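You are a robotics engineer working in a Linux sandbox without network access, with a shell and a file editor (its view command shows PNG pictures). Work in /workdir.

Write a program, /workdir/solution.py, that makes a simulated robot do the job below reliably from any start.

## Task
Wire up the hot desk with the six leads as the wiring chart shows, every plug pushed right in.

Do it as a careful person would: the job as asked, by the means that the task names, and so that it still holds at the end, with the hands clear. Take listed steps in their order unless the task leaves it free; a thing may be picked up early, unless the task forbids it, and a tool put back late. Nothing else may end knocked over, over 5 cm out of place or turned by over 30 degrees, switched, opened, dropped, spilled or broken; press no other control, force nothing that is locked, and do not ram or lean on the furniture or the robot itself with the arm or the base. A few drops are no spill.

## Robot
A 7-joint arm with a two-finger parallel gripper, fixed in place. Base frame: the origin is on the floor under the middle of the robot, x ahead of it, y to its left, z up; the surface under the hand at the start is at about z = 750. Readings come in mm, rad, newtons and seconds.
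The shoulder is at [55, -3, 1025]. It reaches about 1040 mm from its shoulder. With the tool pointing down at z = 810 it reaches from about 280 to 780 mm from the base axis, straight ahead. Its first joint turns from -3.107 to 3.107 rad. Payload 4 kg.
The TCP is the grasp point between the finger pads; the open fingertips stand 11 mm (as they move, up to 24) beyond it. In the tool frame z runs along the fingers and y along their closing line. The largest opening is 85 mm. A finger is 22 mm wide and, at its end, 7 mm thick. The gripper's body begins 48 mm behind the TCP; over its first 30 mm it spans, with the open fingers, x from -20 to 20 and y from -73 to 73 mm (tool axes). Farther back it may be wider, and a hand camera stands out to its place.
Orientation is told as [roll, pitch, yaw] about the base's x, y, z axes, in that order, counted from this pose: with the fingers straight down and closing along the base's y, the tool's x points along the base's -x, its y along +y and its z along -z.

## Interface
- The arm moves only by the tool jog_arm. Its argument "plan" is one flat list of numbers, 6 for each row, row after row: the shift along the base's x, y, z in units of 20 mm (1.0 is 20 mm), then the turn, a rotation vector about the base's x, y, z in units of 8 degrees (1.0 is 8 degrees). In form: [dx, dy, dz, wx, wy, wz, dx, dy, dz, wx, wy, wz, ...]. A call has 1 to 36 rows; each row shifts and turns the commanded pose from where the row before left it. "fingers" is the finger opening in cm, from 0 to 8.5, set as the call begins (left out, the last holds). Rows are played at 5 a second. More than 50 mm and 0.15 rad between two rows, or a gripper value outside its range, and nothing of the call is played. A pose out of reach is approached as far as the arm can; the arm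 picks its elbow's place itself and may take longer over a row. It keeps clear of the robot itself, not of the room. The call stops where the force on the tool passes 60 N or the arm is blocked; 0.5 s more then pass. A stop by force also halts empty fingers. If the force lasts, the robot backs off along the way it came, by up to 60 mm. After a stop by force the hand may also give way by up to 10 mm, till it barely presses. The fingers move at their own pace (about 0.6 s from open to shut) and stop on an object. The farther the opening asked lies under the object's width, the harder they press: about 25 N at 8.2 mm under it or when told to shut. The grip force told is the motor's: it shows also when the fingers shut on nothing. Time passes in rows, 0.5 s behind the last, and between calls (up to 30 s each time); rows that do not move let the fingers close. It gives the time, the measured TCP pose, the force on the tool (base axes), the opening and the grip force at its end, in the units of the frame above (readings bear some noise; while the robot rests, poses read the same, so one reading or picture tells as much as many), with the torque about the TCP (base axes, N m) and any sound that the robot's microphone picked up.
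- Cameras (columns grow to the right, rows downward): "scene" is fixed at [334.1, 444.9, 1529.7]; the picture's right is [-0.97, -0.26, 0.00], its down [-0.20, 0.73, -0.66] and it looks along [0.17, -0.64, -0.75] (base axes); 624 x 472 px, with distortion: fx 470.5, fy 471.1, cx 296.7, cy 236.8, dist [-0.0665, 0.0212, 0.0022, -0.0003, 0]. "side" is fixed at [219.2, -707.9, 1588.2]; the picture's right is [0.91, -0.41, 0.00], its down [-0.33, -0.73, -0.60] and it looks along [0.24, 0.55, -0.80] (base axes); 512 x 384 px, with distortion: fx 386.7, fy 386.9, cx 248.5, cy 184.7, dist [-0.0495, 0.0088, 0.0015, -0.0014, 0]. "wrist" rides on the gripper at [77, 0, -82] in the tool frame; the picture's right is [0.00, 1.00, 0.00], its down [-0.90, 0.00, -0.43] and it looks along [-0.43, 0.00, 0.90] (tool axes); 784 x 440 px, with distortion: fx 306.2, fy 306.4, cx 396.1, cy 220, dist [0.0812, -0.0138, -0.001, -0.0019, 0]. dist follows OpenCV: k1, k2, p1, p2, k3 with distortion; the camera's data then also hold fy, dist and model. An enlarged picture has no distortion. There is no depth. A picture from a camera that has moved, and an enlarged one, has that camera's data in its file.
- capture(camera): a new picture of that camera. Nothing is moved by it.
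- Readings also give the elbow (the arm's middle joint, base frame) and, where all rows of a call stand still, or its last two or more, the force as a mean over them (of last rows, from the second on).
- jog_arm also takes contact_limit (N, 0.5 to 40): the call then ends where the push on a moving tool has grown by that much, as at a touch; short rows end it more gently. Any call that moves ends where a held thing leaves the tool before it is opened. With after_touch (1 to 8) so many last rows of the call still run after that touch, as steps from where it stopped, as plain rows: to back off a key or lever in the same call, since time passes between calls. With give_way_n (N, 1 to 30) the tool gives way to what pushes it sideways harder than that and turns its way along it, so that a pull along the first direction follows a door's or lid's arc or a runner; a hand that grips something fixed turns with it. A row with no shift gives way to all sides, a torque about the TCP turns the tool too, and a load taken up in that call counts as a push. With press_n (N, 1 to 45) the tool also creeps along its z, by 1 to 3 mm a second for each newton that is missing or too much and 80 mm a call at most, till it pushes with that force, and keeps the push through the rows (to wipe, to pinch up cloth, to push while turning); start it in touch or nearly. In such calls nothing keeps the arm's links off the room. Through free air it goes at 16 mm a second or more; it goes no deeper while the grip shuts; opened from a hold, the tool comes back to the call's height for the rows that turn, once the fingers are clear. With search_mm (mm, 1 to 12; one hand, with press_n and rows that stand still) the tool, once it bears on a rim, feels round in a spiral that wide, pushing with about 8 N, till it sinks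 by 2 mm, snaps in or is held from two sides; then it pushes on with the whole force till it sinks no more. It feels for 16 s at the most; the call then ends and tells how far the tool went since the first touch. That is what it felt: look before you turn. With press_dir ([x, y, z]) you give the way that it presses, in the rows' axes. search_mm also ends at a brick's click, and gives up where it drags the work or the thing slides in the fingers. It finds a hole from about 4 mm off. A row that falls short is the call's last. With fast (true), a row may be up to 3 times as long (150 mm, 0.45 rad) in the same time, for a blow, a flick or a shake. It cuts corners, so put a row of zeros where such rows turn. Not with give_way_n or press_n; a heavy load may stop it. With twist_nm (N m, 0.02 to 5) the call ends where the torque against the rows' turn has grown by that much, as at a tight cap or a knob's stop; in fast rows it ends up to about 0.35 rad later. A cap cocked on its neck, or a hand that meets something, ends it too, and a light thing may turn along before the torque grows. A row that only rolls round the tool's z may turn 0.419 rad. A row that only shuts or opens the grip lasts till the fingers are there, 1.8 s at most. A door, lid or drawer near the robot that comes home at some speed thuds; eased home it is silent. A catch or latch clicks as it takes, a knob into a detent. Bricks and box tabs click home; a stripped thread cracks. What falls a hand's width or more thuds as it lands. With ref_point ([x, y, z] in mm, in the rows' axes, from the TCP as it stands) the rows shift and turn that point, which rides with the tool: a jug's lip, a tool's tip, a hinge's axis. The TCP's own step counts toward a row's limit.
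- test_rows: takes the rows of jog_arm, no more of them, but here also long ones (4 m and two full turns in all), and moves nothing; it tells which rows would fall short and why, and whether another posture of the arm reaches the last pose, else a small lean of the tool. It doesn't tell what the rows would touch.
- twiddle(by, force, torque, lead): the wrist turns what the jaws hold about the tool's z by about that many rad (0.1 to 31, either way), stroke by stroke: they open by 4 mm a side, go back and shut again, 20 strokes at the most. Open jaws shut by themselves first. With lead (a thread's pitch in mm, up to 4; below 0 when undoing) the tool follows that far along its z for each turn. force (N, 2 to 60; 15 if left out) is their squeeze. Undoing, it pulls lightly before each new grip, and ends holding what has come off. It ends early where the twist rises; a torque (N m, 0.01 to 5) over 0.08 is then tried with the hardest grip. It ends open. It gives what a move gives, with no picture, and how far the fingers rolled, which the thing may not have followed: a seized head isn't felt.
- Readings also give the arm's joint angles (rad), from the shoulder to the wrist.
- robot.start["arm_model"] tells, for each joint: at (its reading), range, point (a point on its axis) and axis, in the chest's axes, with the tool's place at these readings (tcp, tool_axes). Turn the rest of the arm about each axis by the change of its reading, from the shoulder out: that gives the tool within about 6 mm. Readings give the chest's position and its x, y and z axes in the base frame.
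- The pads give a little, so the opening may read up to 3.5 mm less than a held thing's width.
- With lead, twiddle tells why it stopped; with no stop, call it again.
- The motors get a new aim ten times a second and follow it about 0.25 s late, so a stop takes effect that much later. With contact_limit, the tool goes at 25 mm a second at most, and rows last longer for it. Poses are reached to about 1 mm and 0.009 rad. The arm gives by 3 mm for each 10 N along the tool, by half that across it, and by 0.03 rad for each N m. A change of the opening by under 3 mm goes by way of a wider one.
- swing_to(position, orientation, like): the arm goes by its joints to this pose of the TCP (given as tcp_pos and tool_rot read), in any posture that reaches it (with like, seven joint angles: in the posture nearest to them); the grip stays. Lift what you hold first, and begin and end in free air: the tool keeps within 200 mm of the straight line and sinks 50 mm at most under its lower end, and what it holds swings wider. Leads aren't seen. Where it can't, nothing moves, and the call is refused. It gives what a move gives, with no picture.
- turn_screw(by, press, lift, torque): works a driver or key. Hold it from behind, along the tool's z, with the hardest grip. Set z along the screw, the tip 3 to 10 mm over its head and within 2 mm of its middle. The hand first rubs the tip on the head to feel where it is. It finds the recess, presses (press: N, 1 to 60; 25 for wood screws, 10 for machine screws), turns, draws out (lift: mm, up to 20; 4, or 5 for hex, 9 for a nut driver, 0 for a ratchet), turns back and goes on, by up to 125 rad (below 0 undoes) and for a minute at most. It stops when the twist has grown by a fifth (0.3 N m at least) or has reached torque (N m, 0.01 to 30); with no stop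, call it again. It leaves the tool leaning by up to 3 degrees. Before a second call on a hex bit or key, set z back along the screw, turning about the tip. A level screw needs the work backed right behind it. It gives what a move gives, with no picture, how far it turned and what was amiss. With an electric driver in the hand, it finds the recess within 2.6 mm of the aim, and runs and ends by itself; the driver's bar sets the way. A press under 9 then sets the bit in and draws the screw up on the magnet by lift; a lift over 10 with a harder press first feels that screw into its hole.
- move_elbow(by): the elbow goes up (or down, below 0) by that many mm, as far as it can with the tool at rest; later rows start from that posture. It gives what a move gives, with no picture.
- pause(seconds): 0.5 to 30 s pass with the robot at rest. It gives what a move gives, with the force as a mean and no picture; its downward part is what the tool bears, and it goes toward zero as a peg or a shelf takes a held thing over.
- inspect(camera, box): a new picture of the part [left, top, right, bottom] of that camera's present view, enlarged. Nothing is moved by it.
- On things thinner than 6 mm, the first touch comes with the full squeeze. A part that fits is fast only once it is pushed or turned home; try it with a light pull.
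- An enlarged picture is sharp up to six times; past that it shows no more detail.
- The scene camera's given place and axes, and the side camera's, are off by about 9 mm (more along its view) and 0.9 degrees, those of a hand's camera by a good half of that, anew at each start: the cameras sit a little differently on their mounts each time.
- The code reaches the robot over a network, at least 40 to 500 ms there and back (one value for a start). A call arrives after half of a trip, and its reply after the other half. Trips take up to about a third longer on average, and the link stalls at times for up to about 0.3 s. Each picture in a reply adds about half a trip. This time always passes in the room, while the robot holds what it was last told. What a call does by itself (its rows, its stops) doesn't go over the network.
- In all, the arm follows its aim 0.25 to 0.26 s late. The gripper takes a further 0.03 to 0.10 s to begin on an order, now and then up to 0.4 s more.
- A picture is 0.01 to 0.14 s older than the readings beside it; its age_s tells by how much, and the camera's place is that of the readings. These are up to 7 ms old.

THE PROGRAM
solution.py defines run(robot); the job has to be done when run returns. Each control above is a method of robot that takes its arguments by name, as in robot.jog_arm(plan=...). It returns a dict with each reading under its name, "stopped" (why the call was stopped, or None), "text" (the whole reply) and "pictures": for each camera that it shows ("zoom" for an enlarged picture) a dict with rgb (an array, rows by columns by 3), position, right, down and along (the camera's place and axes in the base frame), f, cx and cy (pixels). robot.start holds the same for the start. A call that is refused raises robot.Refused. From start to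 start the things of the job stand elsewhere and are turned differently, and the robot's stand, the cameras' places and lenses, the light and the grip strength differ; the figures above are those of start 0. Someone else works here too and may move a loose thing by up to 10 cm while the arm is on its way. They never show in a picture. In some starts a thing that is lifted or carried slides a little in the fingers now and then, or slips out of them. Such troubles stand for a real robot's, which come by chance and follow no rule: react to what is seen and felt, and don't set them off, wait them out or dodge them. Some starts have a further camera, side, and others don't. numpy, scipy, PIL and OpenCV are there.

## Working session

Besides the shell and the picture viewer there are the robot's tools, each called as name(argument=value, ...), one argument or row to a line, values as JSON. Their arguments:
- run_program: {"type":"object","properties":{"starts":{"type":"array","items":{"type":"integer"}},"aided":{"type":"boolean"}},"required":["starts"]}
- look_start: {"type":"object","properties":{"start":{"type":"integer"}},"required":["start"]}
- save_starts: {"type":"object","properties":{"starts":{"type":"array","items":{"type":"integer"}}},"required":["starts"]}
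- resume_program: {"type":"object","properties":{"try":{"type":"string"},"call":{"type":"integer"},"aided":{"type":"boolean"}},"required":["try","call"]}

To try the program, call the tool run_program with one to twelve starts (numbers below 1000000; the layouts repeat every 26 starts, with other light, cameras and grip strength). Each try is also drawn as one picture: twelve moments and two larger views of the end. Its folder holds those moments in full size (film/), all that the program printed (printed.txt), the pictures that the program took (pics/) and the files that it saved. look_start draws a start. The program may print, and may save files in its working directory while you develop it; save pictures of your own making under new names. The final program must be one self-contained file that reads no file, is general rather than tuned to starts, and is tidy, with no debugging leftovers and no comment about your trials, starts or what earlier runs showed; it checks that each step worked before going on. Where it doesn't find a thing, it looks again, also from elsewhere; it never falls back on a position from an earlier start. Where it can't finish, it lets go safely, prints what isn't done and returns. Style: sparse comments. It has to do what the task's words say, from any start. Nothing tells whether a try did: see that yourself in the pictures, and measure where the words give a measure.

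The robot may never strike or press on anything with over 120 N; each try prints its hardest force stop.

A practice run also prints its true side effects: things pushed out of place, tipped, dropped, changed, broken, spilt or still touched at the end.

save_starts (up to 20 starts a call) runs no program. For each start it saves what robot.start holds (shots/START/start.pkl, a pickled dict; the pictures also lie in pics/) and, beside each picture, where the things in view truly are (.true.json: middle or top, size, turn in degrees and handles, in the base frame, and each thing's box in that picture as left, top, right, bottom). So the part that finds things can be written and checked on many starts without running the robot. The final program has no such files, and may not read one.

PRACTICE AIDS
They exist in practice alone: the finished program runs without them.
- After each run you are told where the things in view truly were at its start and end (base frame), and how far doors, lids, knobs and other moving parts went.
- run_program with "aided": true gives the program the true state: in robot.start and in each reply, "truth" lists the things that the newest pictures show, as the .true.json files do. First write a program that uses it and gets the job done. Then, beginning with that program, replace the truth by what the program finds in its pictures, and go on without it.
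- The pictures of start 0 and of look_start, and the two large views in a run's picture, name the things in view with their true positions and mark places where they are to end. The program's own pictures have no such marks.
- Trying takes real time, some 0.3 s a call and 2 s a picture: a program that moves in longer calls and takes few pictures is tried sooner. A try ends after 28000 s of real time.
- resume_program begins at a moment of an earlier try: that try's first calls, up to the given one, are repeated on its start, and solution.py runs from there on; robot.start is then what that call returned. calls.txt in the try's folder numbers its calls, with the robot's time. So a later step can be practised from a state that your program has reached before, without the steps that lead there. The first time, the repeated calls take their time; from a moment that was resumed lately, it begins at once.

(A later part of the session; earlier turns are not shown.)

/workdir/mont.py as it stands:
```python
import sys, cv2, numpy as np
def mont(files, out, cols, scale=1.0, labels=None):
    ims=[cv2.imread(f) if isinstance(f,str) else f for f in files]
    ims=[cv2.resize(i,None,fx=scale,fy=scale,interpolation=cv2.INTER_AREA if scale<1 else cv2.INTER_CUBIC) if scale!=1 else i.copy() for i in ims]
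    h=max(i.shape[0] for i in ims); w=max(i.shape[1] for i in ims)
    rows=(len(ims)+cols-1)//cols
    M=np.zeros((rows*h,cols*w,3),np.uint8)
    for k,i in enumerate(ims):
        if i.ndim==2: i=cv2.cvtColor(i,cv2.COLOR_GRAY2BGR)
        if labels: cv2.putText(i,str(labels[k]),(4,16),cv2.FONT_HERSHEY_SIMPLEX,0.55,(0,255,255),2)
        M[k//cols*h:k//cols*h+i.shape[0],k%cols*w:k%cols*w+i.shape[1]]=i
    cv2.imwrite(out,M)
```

run_program(
  starts=[287426,401949,894929,131596,844286,811082,446272,734159,294887,930123,408335,714471],
)

```text
start 287426: the program ran to its end; ended at 789 s after 397 calls; force stops 0; side effects: none; picture: runs/052_start287426/film.png
truly, at the start (base frame, mm): black lead middle [186.0, 519.0, 752.0]; black plug middle [269.0, 617.0, 756.0], turned -55.0 degrees; black plug middle [306.0, 565.0, 756.0], turned -55.0 degrees; blue lead middle [263.0, 355.0, 753.0]; blue plug middle [337.0, 462.0, 756.0], turned -49.0 degrees; blue plug middle [379.0, 413.0, 756.0], turned -49.0 degrees; yellow lead middle [90.0, 509.0, 754.0]; yellow plug middle [190.0, 600.0, 756.0], turned -60.0 degrees; yellow plug middle [212.0, 538.0, 756.0], turned -59.0 degrees; white lead middle [562.0, 0.0, 752.0]; white plug middle [583.0, 126.0, 755.0], turned -24.0 degrees; white plug middle [642.0, 100.0, 755.0], turned -24.0 degrees; green lead middle [406.0, 237.0, 752.0]; green plug middle [484.0, 343.0, 755.0], turned -50.0 degrees; green plug middle [525.0, 293.0, 755.0], turned -51.0 degrees; red lead middle [562.0, 146.0, 753.0]
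truly, at the end (base frame, mm): black lead middle [306.0, 450.0, 770.0]; black plug middle [384.0, 524.0, 792.0], turned -45.0 degrees; black plug middle [437.0, 472.0, 792.0], turned -45.0 degrees; blue lead middle [205.0, 538.0, 771.0]; blue plug middle [229.0, 682.0, 792.0], turned -45.0 degrees; blue plug middle [349.0, 563.0, 792.0], turned -45.0 degrees; yellow lead middle [301.0, 466.0, 776.0]; yellow plug middle [272.0, 640.0, 792.0], turned -45.0 degrees; yellow plug middle [473.0, 438.0, 792.0], turned -45.0 degrees; white lead middle [483.0, 261.0, 770.0]; white plug middle [507.0, 401.0, 792.0], turned -45.0 degrees; white plug middle [630.0, 279.0, 792.0], turned -45.0 degrees; green lead middle [534.0, 224.0, 766.0]; green plug middle [544.0, 368.0, 792.0], turned -45.0 degrees; green plug middle [688.0, 224.0, 792.0], turned -45.0 degrees; red lead middle [586.0, 184.0, 773.0]
All twelve plugs are in and were pressed home.

start 401949: the program ran to its end; ended at 670 s after 339 calls; force stops 0; side effects: none; picture: runs/052_start401949/film.png
truly, at the start (base frame, mm): black lead middle [299.0, -41.0, 752.0]; black plug middle [389.0, 50.0, 756.0], turned -59.0 degrees; black plug middle [422.0, -5.0, 756.0], turned -59.0 degrees; blue lead middle [302.0, -171.0, 753.0]; blue plug middle [399.0, -85.0, 756.0], turned -63.0 degrees; blue plug middle [428.0, -142.0, 756.0], turned -63.0 degrees; yellow lead middle [243.0, 170.0, 752.0]; yellow plug middle [372.0, 177.0, 756.0], turned -101.0 degrees; yellow plug middle [360.0, 114.0, 756.0], turned -101.0 degrees; white lead middle [379.0, -534.0, 752.0]; white plug middle [478.0, -453.0, 755.0], turned -65.0 degrees; white plug middle [505.0, -511.0, 755.0], turned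 -65.0 degrees; green lead middle [342.0, -298.0, 752.0]; green plug middle [440.0, -212.0, 755.0], turned -61.0 degrees; green plug middle [470.0, -268.0, 755.0], turned -61.0 degrees; red lead middle [381.0, -364.0, 754.0]
truly, at the end (base frame, mm): black lead middle [421.0, -34.0, 769.0]; black plug middle [543.0, -1.0, 792.0], turned -90.0 degrees; black plug middle [543.0, -75.0, 791.0], turned -90.0 degrees; blue lead middle [425.0, 136.0, 772.0]; blue plug middle [544.0, 220.0, 792.0], turned -90.0 degrees; blue plug middle [545.0, 51.0, 792.0], turned -90.0 degrees; yellow lead middle [443.0, 18.0, 777.0]; yellow plug middle [544.0, 160.0, 792.0], turned -90.0 degrees; yellow plug middle [545.0, -125.0, 792.0], turned -90.0 degrees; white lead middle [426.0, -262.0, 770.0]; white plug middle [543.0, -175.0, 792.0], turned -90.0 degrees; white plug middle [543.0, -348.0, 792.0], turned -90.0 degrees; green lead middle [445.0, -366.0, 771.0]; green plug middle [545.0, -225.0, 792.0], turned -90.0 degrees; green plug middle [545.0, -428.0, 792.0], turned -90.0 degrees; red lead middle [436.0, -398.0, 772.0]
All twelve plugs are in and were pressed home.

start 894929: the program ran to its end; ended at 749 s after 371 calls; force stops 0; side effects: none; picture: runs/052_start894929/film.png
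truly, at the start (base frame, mm): black lead middle [307.0, 32.0, 753.0]; black plug middle [432.0, 59.0, 756.0], turned -88.0 degrees; black plug middle [426.0, 41.0, 756.0], turned -69.0 degrees; blue lead middle [343.0, -25.0, 754.0]; blue plug middle [470.0, -46.0, 756.0], turned -113.0 degrees; blue plug middle [446.0, -104.0, 756.0], turned -113.0 degrees; yellow lead middle [223.0, 141.0, 751.0]; yellow plug middle [333.0, 210.0, 756.0], turned -72.0 degrees; yellow plug middle [353.0, 149.0, 756.0], turned -72.0 degrees; white lead middle [251.0, -493.0, 752.0]; white plug middle [366.0, -453.0, 755.0], turned -87.0 degrees; white plug middle [381.0, -502.0, 755.0], turned -84.0 degrees; green lead middle [333.0, -299.0, 752.0]; green plug middle [416.0, -197.0, 755.0], turned -53.0 degrees; green plug middle [454.0, -249.0, 755.0], turned -53.0 degrees; red lead middle [301.0, -398.0, 754.0]
truly, at the end (base frame, mm): black lead middle [421.0, -37.0, 768.0]; black plug middle [543.0, -1.0, 792.0], turned -90.0 degrees; black plug middle [542.0, -75.0, 791.0], turned -91.0 degrees; blue lead middle [425.0, 135.0, 772.0]; blue plug middle [545.0, 220.0, 792.0], turned -90.0 degrees; blue plug middle [544.0, 51.0, 792.0], turned -90.0 degrees; yellow lead middle [443.0, 18.0, 775.0]; yellow plug middle [545.0, 160.0, 792.0], turned -90.0 degrees; yellow plug middle [544.0, -125.0, 792.0], turned -90.0 degrees; white lead middle [425.0, -261.0, 772.0]; white plug middle [543.0, -175.0, 792.0], turned -90.0 degrees; white plug middle [542.0, -348.0, 792.0], turned -90.0 degrees; green lead middle [429.0, -328.0, 771.0]; green plug middle [545.0, -225.0, 792.0], turned -90.0 degrees; green plug middle [545.0, -428.0, 792.0], turned -89.0 degrees; red lead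 middle [436.0, -400.0, 772.0]
All twelve plugs are in and were pressed home.

start 131596: the program ran to its end; ended at 736 s after 337 calls; force stops 0; side effects: none; picture: runs/052_start131596/film.png
truly, at the start (base frame, mm): black lead middle [403.0, -53.0, 752.0]; black plug middle [515.0, 11.0, 756.0], turned -74.0 degrees; black plug middle [529.0, -43.0, 756.0], turned -73.0 degrees; blue lead middle [432.0, -75.0, 756.0]; blue plug middle [558.0, -99.0, 757.0], turned -113.0 degrees; blue plug middle [537.0, -152.0, 756.0], turned -112.0 degrees; yellow lead middle [397.0, 266.0, 753.0]; yellow plug middle [527.0, 267.0, 756.0], turned -104.0 degrees; yellow plug middle [512.0, 205.0, 756.0], turned -104.0 degrees; white lead middle [312.0, -443.0, 752.0]; white plug middle [438.0, -465.0, 755.0], turned -114.0 degrees; white plug middle [412.0, -523.0, 755.0], turned -114.0 degrees; green lead middle [439.0, -222.0, 752.0]; green plug middle [567.0, -199.0, 755.0], turned -94.0 degrees; green plug middle [563.0, -263.0, 755.0], turned -94.0 degrees; red lead middle [384.0, -300.0, 753.0]
truly, at the end (base frame, mm): black lead middle [471.0, -38.0, 770.0]; black plug middle [593.0, -1.0, 792.0], turned -90.0 degrees; black plug middle [593.0, -75.0, 792.0], turned -90.0 degrees; blue lead middle [475.0, 136.0, 772.0]; blue plug middle [594.0, 220.0, 792.0], turned -90.0 degrees; blue plug middle [595.0, 51.0, 792.0], turned -90.0 degrees; yellow lead middle [492.0, 17.0, 778.0]; yellow plug middle [595.0, 160.0, 792.0], turned -90.0 degrees; yellow plug middle [594.0, -125.0, 792.0], turned -90.0 degrees; white lead middle [475.0, -261.0, 772.0]; white plug middle [592.0, -175.0, 792.0], turned -90.0 degrees; white plug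 middle [592.0, -348.0, 792.0], turned -90.0 degrees; green lead middle [479.0, -328.0, 771.0]; green plug middle [595.0, -225.0, 792.0], turned -90.0 degrees; green plug middle [595.0, -428.0, 792.0], turned -89.0 degrees; red lead middle [486.0, -401.0, 772.0]
All twelve plugs are in and were pressed home.

start 844286: the program ran to its end; ended at 658 s after 350 calls; force stops 0; side effects: none; picture: runs/052_start844286/film.png
truly, at the start (base frame, mm): black lead middle [404.0, 138.0, 752.0]; black plug middle [531.0, 139.0, 756.0], turned -105.0 degrees; black plug middle [517.0, 76.0, 756.0], turned -105.0 degrees; blue lead middle [435.0, -106.0, 755.0]; blue plug middle [530.0, -17.0, 756.0], turned -61.0 degrees; blue plug middle [560.0, -73.0, 756.0], turned -61.0 degrees; yellow lead middle [290.0, 219.0, 752.0]; yellow plug middle [419.0, 224.0, 756.0], turned -103.0 degrees; yellow plug middle [406.0, 160.0, 757.0], turned -102.0 degrees; white lead middle [366.0, -515.0, 752.0]; white plug middle [451.0, -419.0, 755.0], turned -56.0 degrees; white plug middle [487.0, -472.0, 755.0], turned -56.0 degrees; green lead middle [389.0, -106.0, 753.0]; green plug middle [515.0, -139.0, 756.0], turned -115.0 degrees; green plug middle [487.0, -190.0, 755.0], turned -113.0 degrees; red lead middle [340.0, -232.0, 753.0]
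truly, at the end (base frame, mm): black lead middle [484.0, 55.0, 773.0]; black plug middle [593.0, 49.0, 792.0], turned -90.0 degrees; black plug middle [593.0, -25.0, 792.0], turned -90.0 degrees; blue lead middle [476.0, 179.0, 772.0]; blue plug middle [595.0, 270.0, 792.0], turned -90.0 degrees; blue plug middle [594.0, 101.0, 792.0], turned -90.0 degrees; yellow lead middle [493.0, 69.0, 777.0]; yellow plug middle [595.0, 210.0, 792.0], turned -90.0 degrees; yellow plug middle [594.0, -75.0, 792.0], turned -90.0 degrees; white lead middle [475.0, -211.0, 771.0]; white plug middle [592.0, -125.0, 792.0], turned -90.0 degrees; white plug middle [592.0, -298.0, 792.0], turned -90.0 degrees; green lead middle [490.0, -246.0, 770.0]; green plug middle [595.0, -175.0, 792.0], turned -90.0 degrees; green plug middle [595.0, -378.0, 792.0], turned -90.0 degrees; red lead middle [486.0, -350.0, 772.0]
All twelve plugs are in and were pressed home.

start 811082: the program ran to its end; ended at 693 s after 329 calls; force stops 0; side effects: none; picture: runs/052_start811082/film.png
truly, at the start (base frame, mm): black lead middle [312.0, 393.0, 756.0]; black plug middle [396.0, 488.0, 756.0], turned -56.0 degrees; black plug middle [432.0, 435.0, 756.0], turned -56.0 degrees; blue lead middle [368.0, 212.0, 753.0]; blue plug middle [450.0, 313.0, 756.0], turned -54.0 degrees; blue plug middle [488.0, 261.0, 756.0], turned -54.0 degrees; yellow lead middle [209.0, 290.0, 753.0]; yellow plug middle [206.0, 420.0, 756.0], turned -13.0 degrees; yellow plug middle [268.0, 405.0, 756.0], turned -13.0 degrees; white lead middle [655.0, -77.0, 752.0]; white plug middle [737.0, 22.0, 755.0], turned -54.0 degrees; white plug middle [774.0, -30.0, 755.0], turned -54.0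 degrees; green lead middle [479.0, 149.0, 752.0]; green plug middle [565.0, 248.0, 755.0], turned -55.0 degrees; green plug middle [601.0, 196.0, 755.0], turned -55.0 degrees; red lead middle [577.0, 18.0, 753.0]
truly, at the end (base frame, mm): black lead middle [425.0, 354.0, 779.0]; black plug middle [491.0, 418.0, 792.0], turned -44.0 degrees; black plug middle [543.0, 366.0, 792.0], turned -45.0 degrees; blue lead middle [337.0, 424.0, 775.0]; blue plug middle [336.0, 576.0, 792.0], turned -45.0 degrees; blue plug middle [455.0, 456.0, 793.0], turned -45.0 degrees; yellow lead middle [402.0, 371.0, 774.0]; yellow plug middle [378.0, 534.0, 792.0], turned -45.0 degrees; yellow plug middle [579.0, 332.0, 792.0], turned -46.0 degrees; white lead middle [598.0, 146.0, 771.0]; white plug middle [613.0, 295.0, 792.0], turned -45.0 degrees; white plug middle [736.0, 173.0, 792.0], turned -45.0 degrees; green lead middle [639.0, 109.0, 770.0]; green plug middle [651.0, 262.0, 792.0], turned -45.0 degrees; green plug middle [794.0, 118.0, 792.0], turned -44.0 degrees; red lead middle [697.0, 61.0, 772.0]
All twelve plugs are in and were pressed home.

start 446272: the program ran to its end; ended at 863 s after 439 calls; force stops 0; side effects: none; picture: runs/052_start446272/film.png
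truly, at the start (base frame, mm): black lead middle [460.0, -70.0, 752.0]; black plug middle [551.0, 21.0, 756.0], turned -59.0 degrees; black plug middle [584.0, -35.0, 756.0], turned -59.0 degrees; blue lead middle [323.0, -273.0, 753.0]; blue plug middle [439.0, -209.0, 756.0], turned -74.0 degrees; blue plug middle [451.0, -273.0, 756.0], turned -75.0 degrees; yellow lead middle [280.0, 81.0, 752.0]; yellow plug middle [384.0, 159.0, 756.0], turned -68.0 degrees; yellow plug middle [409.0, 100.0, 756.0], turned -68.0 degrees; white lead middle [299.0, -474.0, 752.0]; white plug middle [416.0, -420.0, 756.0], turned -78.0 degrees; white plug middle [425.0, -484.0, 755.0], turned -80.0 degrees; green lead middle [418.0, -210.0, 752.0]; green plug middle [529.0, -141.0, 755.0], turned -72.0 degrees; green plug middle [548.0, -202.0, 755.0], turned -72.0 degrees; red lead middle [407.0, -399.0, 753.0]
truly, at the end (base frame, mm): black lead middle [473.0, -73.0, 766.0]; black plug middle [593.0, -51.0, 791.0], turned -90.0 degrees; black plug middle [592.0, -125.0, 791.0], turned -90.0 degrees; blue lead middle [475.0, 84.0, 773.0]; blue plug middle [594.0, 170.0, 792.0], turned -90.0 degrees; blue plug middle [594.0, 1.0, 793.0], turned -90.0 degrees; yellow lead middle [493.0, -33.0, 774.0]; yellow plug middle [595.0, 110.0, 792.0], turned -90.0 degrees; yellow plug middle [595.0, -175.0, 792.0], turned -90.0 degrees; white lead middle [476.0, -311.0, 769.0]; white plug middle [592.0, -225.0, 792.0], turned -90.0 degrees; white plug middle [592.0, -398.0, 791.0], turned -90.0 degrees; green lead middle [493.0, -344.0, 770.0]; green plug middle [595.0, -275.0, 792.0], turned -90.0 degrees; green plug middle [595.0, -478.0, 792.0], turned -89.0 degrees; red lead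 middle [494.0, -436.0, 782.0]
All twelve plugs are in and were pressed home.

start 734159: the program ran to its end; ended at 655 s after 332 calls; force stops 0; side effects: none; picture: runs/052_start734159/film.png
truly, at the start (base frame, mm): black lead middle [269.0, 426.0, 752.0]; black plug middle [368.0, 508.0, 756.0], turned -65.0 degrees; black plug middle [395.0, 450.0, 756.0], turned -65.0 degrees; blue lead middle [376.0, 152.0, 753.0]; blue plug middle [434.0, 268.0, 756.0], turned -41.0 degrees; blue plug middle [483.0, 226.0, 756.0], turned -41.0 degrees; yellow lead middle [145.0, 561.0, 753.0]; yellow plug middle [229.0, 660.0, 756.0], turned -54.0 degrees; yellow plug middle [266.0, 608.0, 756.0], turned -54.0 degrees; white lead middle [620.0, 75.0, 752.0]; white plug middle [720.0, 155.0, 755.0], turned -66.0 degrees; white plug middle [746.0, 96.0, 755.0], turned -66.0 degrees; green lead middle [491.0, 204.0, 754.0]; green plug middle [463.0, 335.0, 755.0], turned -13.0 degrees; green plug middle [526.0, 321.0, 755.0], turned -13.0 degrees; red lead middle [538.0, 149.0, 753.0]
truly, at the end (base frame, mm): black lead middle [352.0, 386.0, 768.0]; black plug middle [420.0, 489.0, 792.0], turned -45.0 degrees; black plug middle [472.0, 437.0, 792.0], turned -45.0 degrees; blue lead middle [240.0, 503.0, 773.0]; blue plug middle [265.0, 647.0, 792.0], turned -45.0 degrees; blue plug middle [384.0, 527.0, 792.0], turned -45.0 degrees; yellow lead middle [336.0, 432.0, 776.0]; yellow plug middle [307.0, 604.0, 792.0], turned -45.0 degrees; yellow plug middle [509.0, 403.0, 792.0], turned -45.0 degrees; white lead middle [528.0, 216.0, 771.0]; white plug middle [543.0, 366.0, 792.0], turned -45.0 degrees; white plug middle [665.0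, 244.0, 792.0], turned -45.0 degrees; green lead middle [583.0, 195.0, 776.0]; green plug middle [580.0, 333.0, 792.0], turned -45.0 degrees; green plug middle [723.0, 189.0, 792.0], turned -45.0 degrees; red lead middle [626.0, 133.0, 772.0]
All twelve plugs are in and were pressed home.

start 294887: the program ran to its end; ended at 675 s after 331 calls; force stops 0; side effects: none; picture: runs/052_start294887/film.png
truly, at the start (base frame, mm): black lead middle [351.0, 130.0, 752.0]; black plug middle [480.0, 129.0, 756.0], turned -105.0 degrees; black plug middle [463.0, 67.0, 756.0], turned -105.0 degrees; blue lead middle [293.0, -49.0, 753.0]; blue plug middle [419.0, -17.0, 756.0], turned -90.0 degrees; blue plug middle [419.0, -81.0, 756.0], turned -90.0 degrees; yellow lead middle [346.0, 245.0, 753.0]; yellow plug middle [463.0, 300.0, 756.0], turned -79.0 degrees; yellow plug middle [475.0, 237.0, 756.0], turned -79.0 degrees; white lead middle [311.0, -374.0, 752.0]; white plug middle [424.0, -418.0, 755.0], turned -129.0 degrees; white plug middle [410.0, -455.0, 755.0], turned -117.0 degrees; green lead middle [343.0, -220.0, 752.0]; green plug middle [449.0, -143.0, 755.0], turned -68.0 degrees; green plug middle [473.0, -202.0, 755.0], turned -68.0 degrees; red lead middle [396.0, -312.0, 754.0]
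truly, at the end (base frame, mm): black lead middle [421.0, 20.0, 769.0]; black plug middle [543.0, 49.0, 792.0], turned -90.0 degrees; black plug middle [543.0, -25.0, 792.0], turned -90.0 degrees; blue lead middle [426.0, 183.0, 771.0]; blue plug middle [545.0, 270.0, 792.0], turned -90.0 degrees; blue plug middle [545.0, 101.0, 792.0], turned -90.0 degrees; yellow lead middle [442.0, 68.0, 777.0]; yellow plug middle [544.0, 210.0, 792.0], turned -90.0 degrees; yellow plug middle [544.0, -75.0, 792.0], turned -90.0 degrees; white lead middle [426.0, -218.0, 771.0]; white plug middle [543.0, -125.0, 792.0], turned -90.0 degrees; white plug middle [543.0, -298.0, 792.0], turned -90.0 degrees; green lead middle [429.0, -275.0, 770.0]; green plug middle [545.0, -175.0, 792.0], turned -90.0 degrees; green plug middle [545.0, -378.0, 792.0], turned -90.0 degrees; red lead middle [436.0, -350.0, 772.0]
All twelve plugs are in and were pressed home.

start 930123: the program ran to its end; ended at 682 s after 343 calls; force stops 0; side effects: none; picture: runs/052_start930123/film.png
truly, at the start (base frame, mm): black lead middle [331.0, 377.0, 754.0]; black plug middle [369.0, 498.0, 756.0], turned -33.0 degrees; black plug middle [422.0, 463.0, 756.0], turned -33.0 degrees; blue lead middle [348.0, 229.0, 753.0]; blue plug middle [359.0, 359.0, 756.0], turned -19.0 degrees; blue plug middle [419.0, 338.0, 756.0], turned -19.0 degrees; yellow lead middle [235.0, 451.0, 753.0]; yellow plug middle [244.0, 580.0, 756.0], turned -18.0 degrees; yellow plug middle [304.0, 560.0, 756.0], turned -18.0 degrees; white lead middle [617.0, 87.0, 752.0]; white plug middle [735.0, 139.0, 755.0], turned -82.0 degrees; white plug middle [743.0, 75.0, 755.0], turned -80.0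 degrees; green lead middle [428.0, 252.0, 752.0]; green plug middle [491.0, 373.0, 755.0], turned -67.0 degrees; green plug middle [516.0, 314.0, 755.0], turned -67.0 degrees; red lead middle [560.0, 100.0, 754.0]
truly, at the end (base frame, mm): black lead middle [357.0, 436.0, 779.0]; black plug middle [420.0, 489.0, 792.0], turned -45.0 degrees; black plug middle [472.0, 437.0, 792.0], turned -45.0 degrees; blue lead middle [240.0, 503.0, 772.0]; blue plug middle [264.0, 647.0, 792.0], turned -45.0 degrees; blue plug middle [384.0, 527.0, 792.0], turned -45.0 degrees; yellow lead middle [337.0, 435.0, 774.0]; yellow plug middle [307.0, 604.0, 792.0], turned -45.0 degrees; yellow plug middle [508.0, 403.0, 792.0], turned -45.0 degrees; white lead middle [558.0, 207.0, 769.0]; white plug middle [542.0, 366.0, 792.0], turned -45.0 degrees; white plug middle [665.0, 244.0, 792.0], turned -45.0 degrees; green lead middle [574.0, 181.0, 766.0]; green plug middle [580.0, 333.0, 792.0], turned -45.0 degrees; green plug middle [723.0, 189.0, 792.0], turned -44.0 degrees; red lead middle [622.0, 163.0, 770.0]
All twelve plugs are in and were pressed home.

start 408335: the program ran to its end; ended at 767 s after 366 calls; force stops 0; side effects: none; picture: runs/052_start408335/film.png
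truly, at the start (base frame, mm): black lead middle [379.0, -219.0, 752.0]; black plug middle [505.0, -244.0, 756.0], turned -116.0 degrees; black plug middle [478.0, -302.0, 756.0], turned -116.0 degrees; blue lead middle [264.0, -354.0, 754.0]; blue plug middle [358.0, -409.0, 756.0], turned -113.0 degrees; blue plug middle [334.0, -469.0, 756.0], turned -113.0 degrees; yellow lead middle [497.0, -139.0, 753.0]; yellow plug middle [620.0, -180.0, 756.0], turned -123.0 degrees; yellow plug middle [586.0, -234.0, 756.0], turned -123.0 degrees; white lead middle [-118.0, -599.0, 752.0]; white plug middle [10.0, -609.0, 755.0], turned -109.0 degrees; white plug middle [-10.0, -669.0, 755.0], turned -109.0 degrees; green lead middle [178.0, -311.0, 752.0]; green plug middle [274.0, -398.0, 755.0], turned -148.0 degrees; green plug middle [225.0, -434.0, 755.0], turned -145.0 degrees; red lead middle [12.0, -422.0, 753.0]
truly, at the end (base frame, mm): black lead middle [345.0, -321.0, 769.0]; black plug middle [454.0, -384.0, 792.0], turned -135.0 degrees; black plug middle [401.0, -437.0, 792.0], turned -135.0 degrees; blue lead middle [491.0, -194.0, 773.0]; blue plug middle [611.0, -229.0, 792.0], turned -135.0 degrees; blue plug middle [492.0, -349.0, 792.0], turned -135.0 degrees; yellow lead middle [396.0, -300.0, 777.0]; yellow plug middle [569.0, -272.0, 792.0], turned -135.0 degrees; yellow plug middle [367.0, -473.0, 792.0], turned -135.0 degrees; white lead middle [187.0, -486.0, 772.0]; white plug middle [330.0, -507.0, 792.0], turned -135.0 degrees; white plug middle [208.0, -630.0, 792.0], turned -135.0 degrees; green lead middle [142.0, -535.0, 770.0]; green plug middle [297.0, -544.0, 792.0], turned -135.0 degrees; green plug middle [153.0, -688.0,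 792.0], turned -135.0 degrees; red lead middle [96.0, -592.0, 772.0]
All twelve plugs are in and were pressed home.

start 714471: the program ran to its end; ended at 808 s after 369 calls; force stops 0; side effects: none; picture: runs/052_start714471/film.png
truly, at the start (base frame, mm): black lead middle [295.0, -117.0, 752.0]; black plug middle [390.0, -203.0, 756.0], turned -146.0 degrees; black plug middle [337.0, -238.0, 756.0], turned -146.0 degrees; blue lead middle [215.0, -272.0, 753.0]; blue plug middle [339.0, -309.0, 756.0], turned -121.0 degrees; blue plug middle [306.0, -364.0, 756.0], turned -121.0 degrees; yellow lead middle [358.0, -154.0, 754.0]; yellow plug middle [467.0, -224.0, 756.0], turned -137.0 degrees; yellow plug middle [420.0, -268.0, 756.0], turned -137.0 degrees; white lead middle [-149.0, -544.0, 752.0]; white plug middle [-25.0, -579.0, 755.0], turned -120.0 degrees; white plug middle [-57.0, -634.0, 755.0], turned -120.0 degrees; green lead middle [130.0, -400.0, 752.0]; green plug middle [261.0, -404.0, 755.0], turned -106.0 degrees; green plug middle [243.0, -466.0, 755.0], turned -106.0 degrees; red lead middle [76.0, -473.0, 754.0]
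truly, at the end (base frame, mm): black lead middle [335.0, -271.0, 769.0]; black plug middle [418.0, -349.0, 791.0], turned -136.0 degrees; black plug middle [366.0, -401.0, 792.0], turned -135.0 degrees; blue lead middle [422.0, -183.0, 770.0]; blue plug middle [576.0, -194.0, 792.0], turned -135.0 degrees; blue plug middle [457.0, -313.0, 792.0], turned -135.0 degrees; yellow lead middle [363.0, -264.0, 777.0]; yellow plug middle [534.0, -236.0, 792.0], turned -135.0 degrees; yellow plug middle [332.0, -438.0, 792.0], turned -135.0 degrees; white lead middle [152.0, -450.0, 771.0]; white plug middle [295.0, -472.0, 792.0], turned -135.0 degrees; white plug middle [173.0, -594.0, 792.0], turned -135.0 degrees; green lead middle [107.0, -499.0, 770.0]; green plug middle [262.0, -509.0, 792.0], turned -135.0 degrees; green plug middle [118.0, -653.0, 792.0], turned -135.0 degrees; red lead middle [61.0, -556.0, 772.0]
All twelve plugs are in and were pressed home.
```

```bash
cd /workdir && python3 redcheck.py red_052.png runs/052_start*
```

```text
runs/052_start131596 5 19 [(-0.5, -34.0), (-0.5, -34.5)]
runs/052_start287426 5 19 [(-1.0, -35.5), (-0.5, -34.5)]
runs/052_start294887 5 19 [(0.0, -34.5), (-1.5, -35.5)]
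runs/052_start401949 5 20 [(-0.5, -34.0), (-1.0, -35.0)]
runs/052_start408335 5 17 [(-0.5, -35.0), (-0.5, -35.0)]
runs/052_start446272 5 20 [(-1.0, -35.0), (-1.0, -36.0)]
runs/052_start714471 5 20 [(-0.5, -35.0), (-0.5, -35.0)]
runs/052_start734159 5 18 [(-0.5, -34.5), (-0.5, -34.5)]
runs/052_start811082 5 22 [(-1.0, -35.5), (-0.5, -35.0)]
runs/052_start844286 5 20 [(-1.0, -35.0), (-0.5, -34.5)]
runs/052_start894929 5 19 [(-0.5, -35.0), (0.0, -34.5)]
runs/052_start930123 5 20 [(-0.5, -36.0), (-0.5, -35.5)]
```

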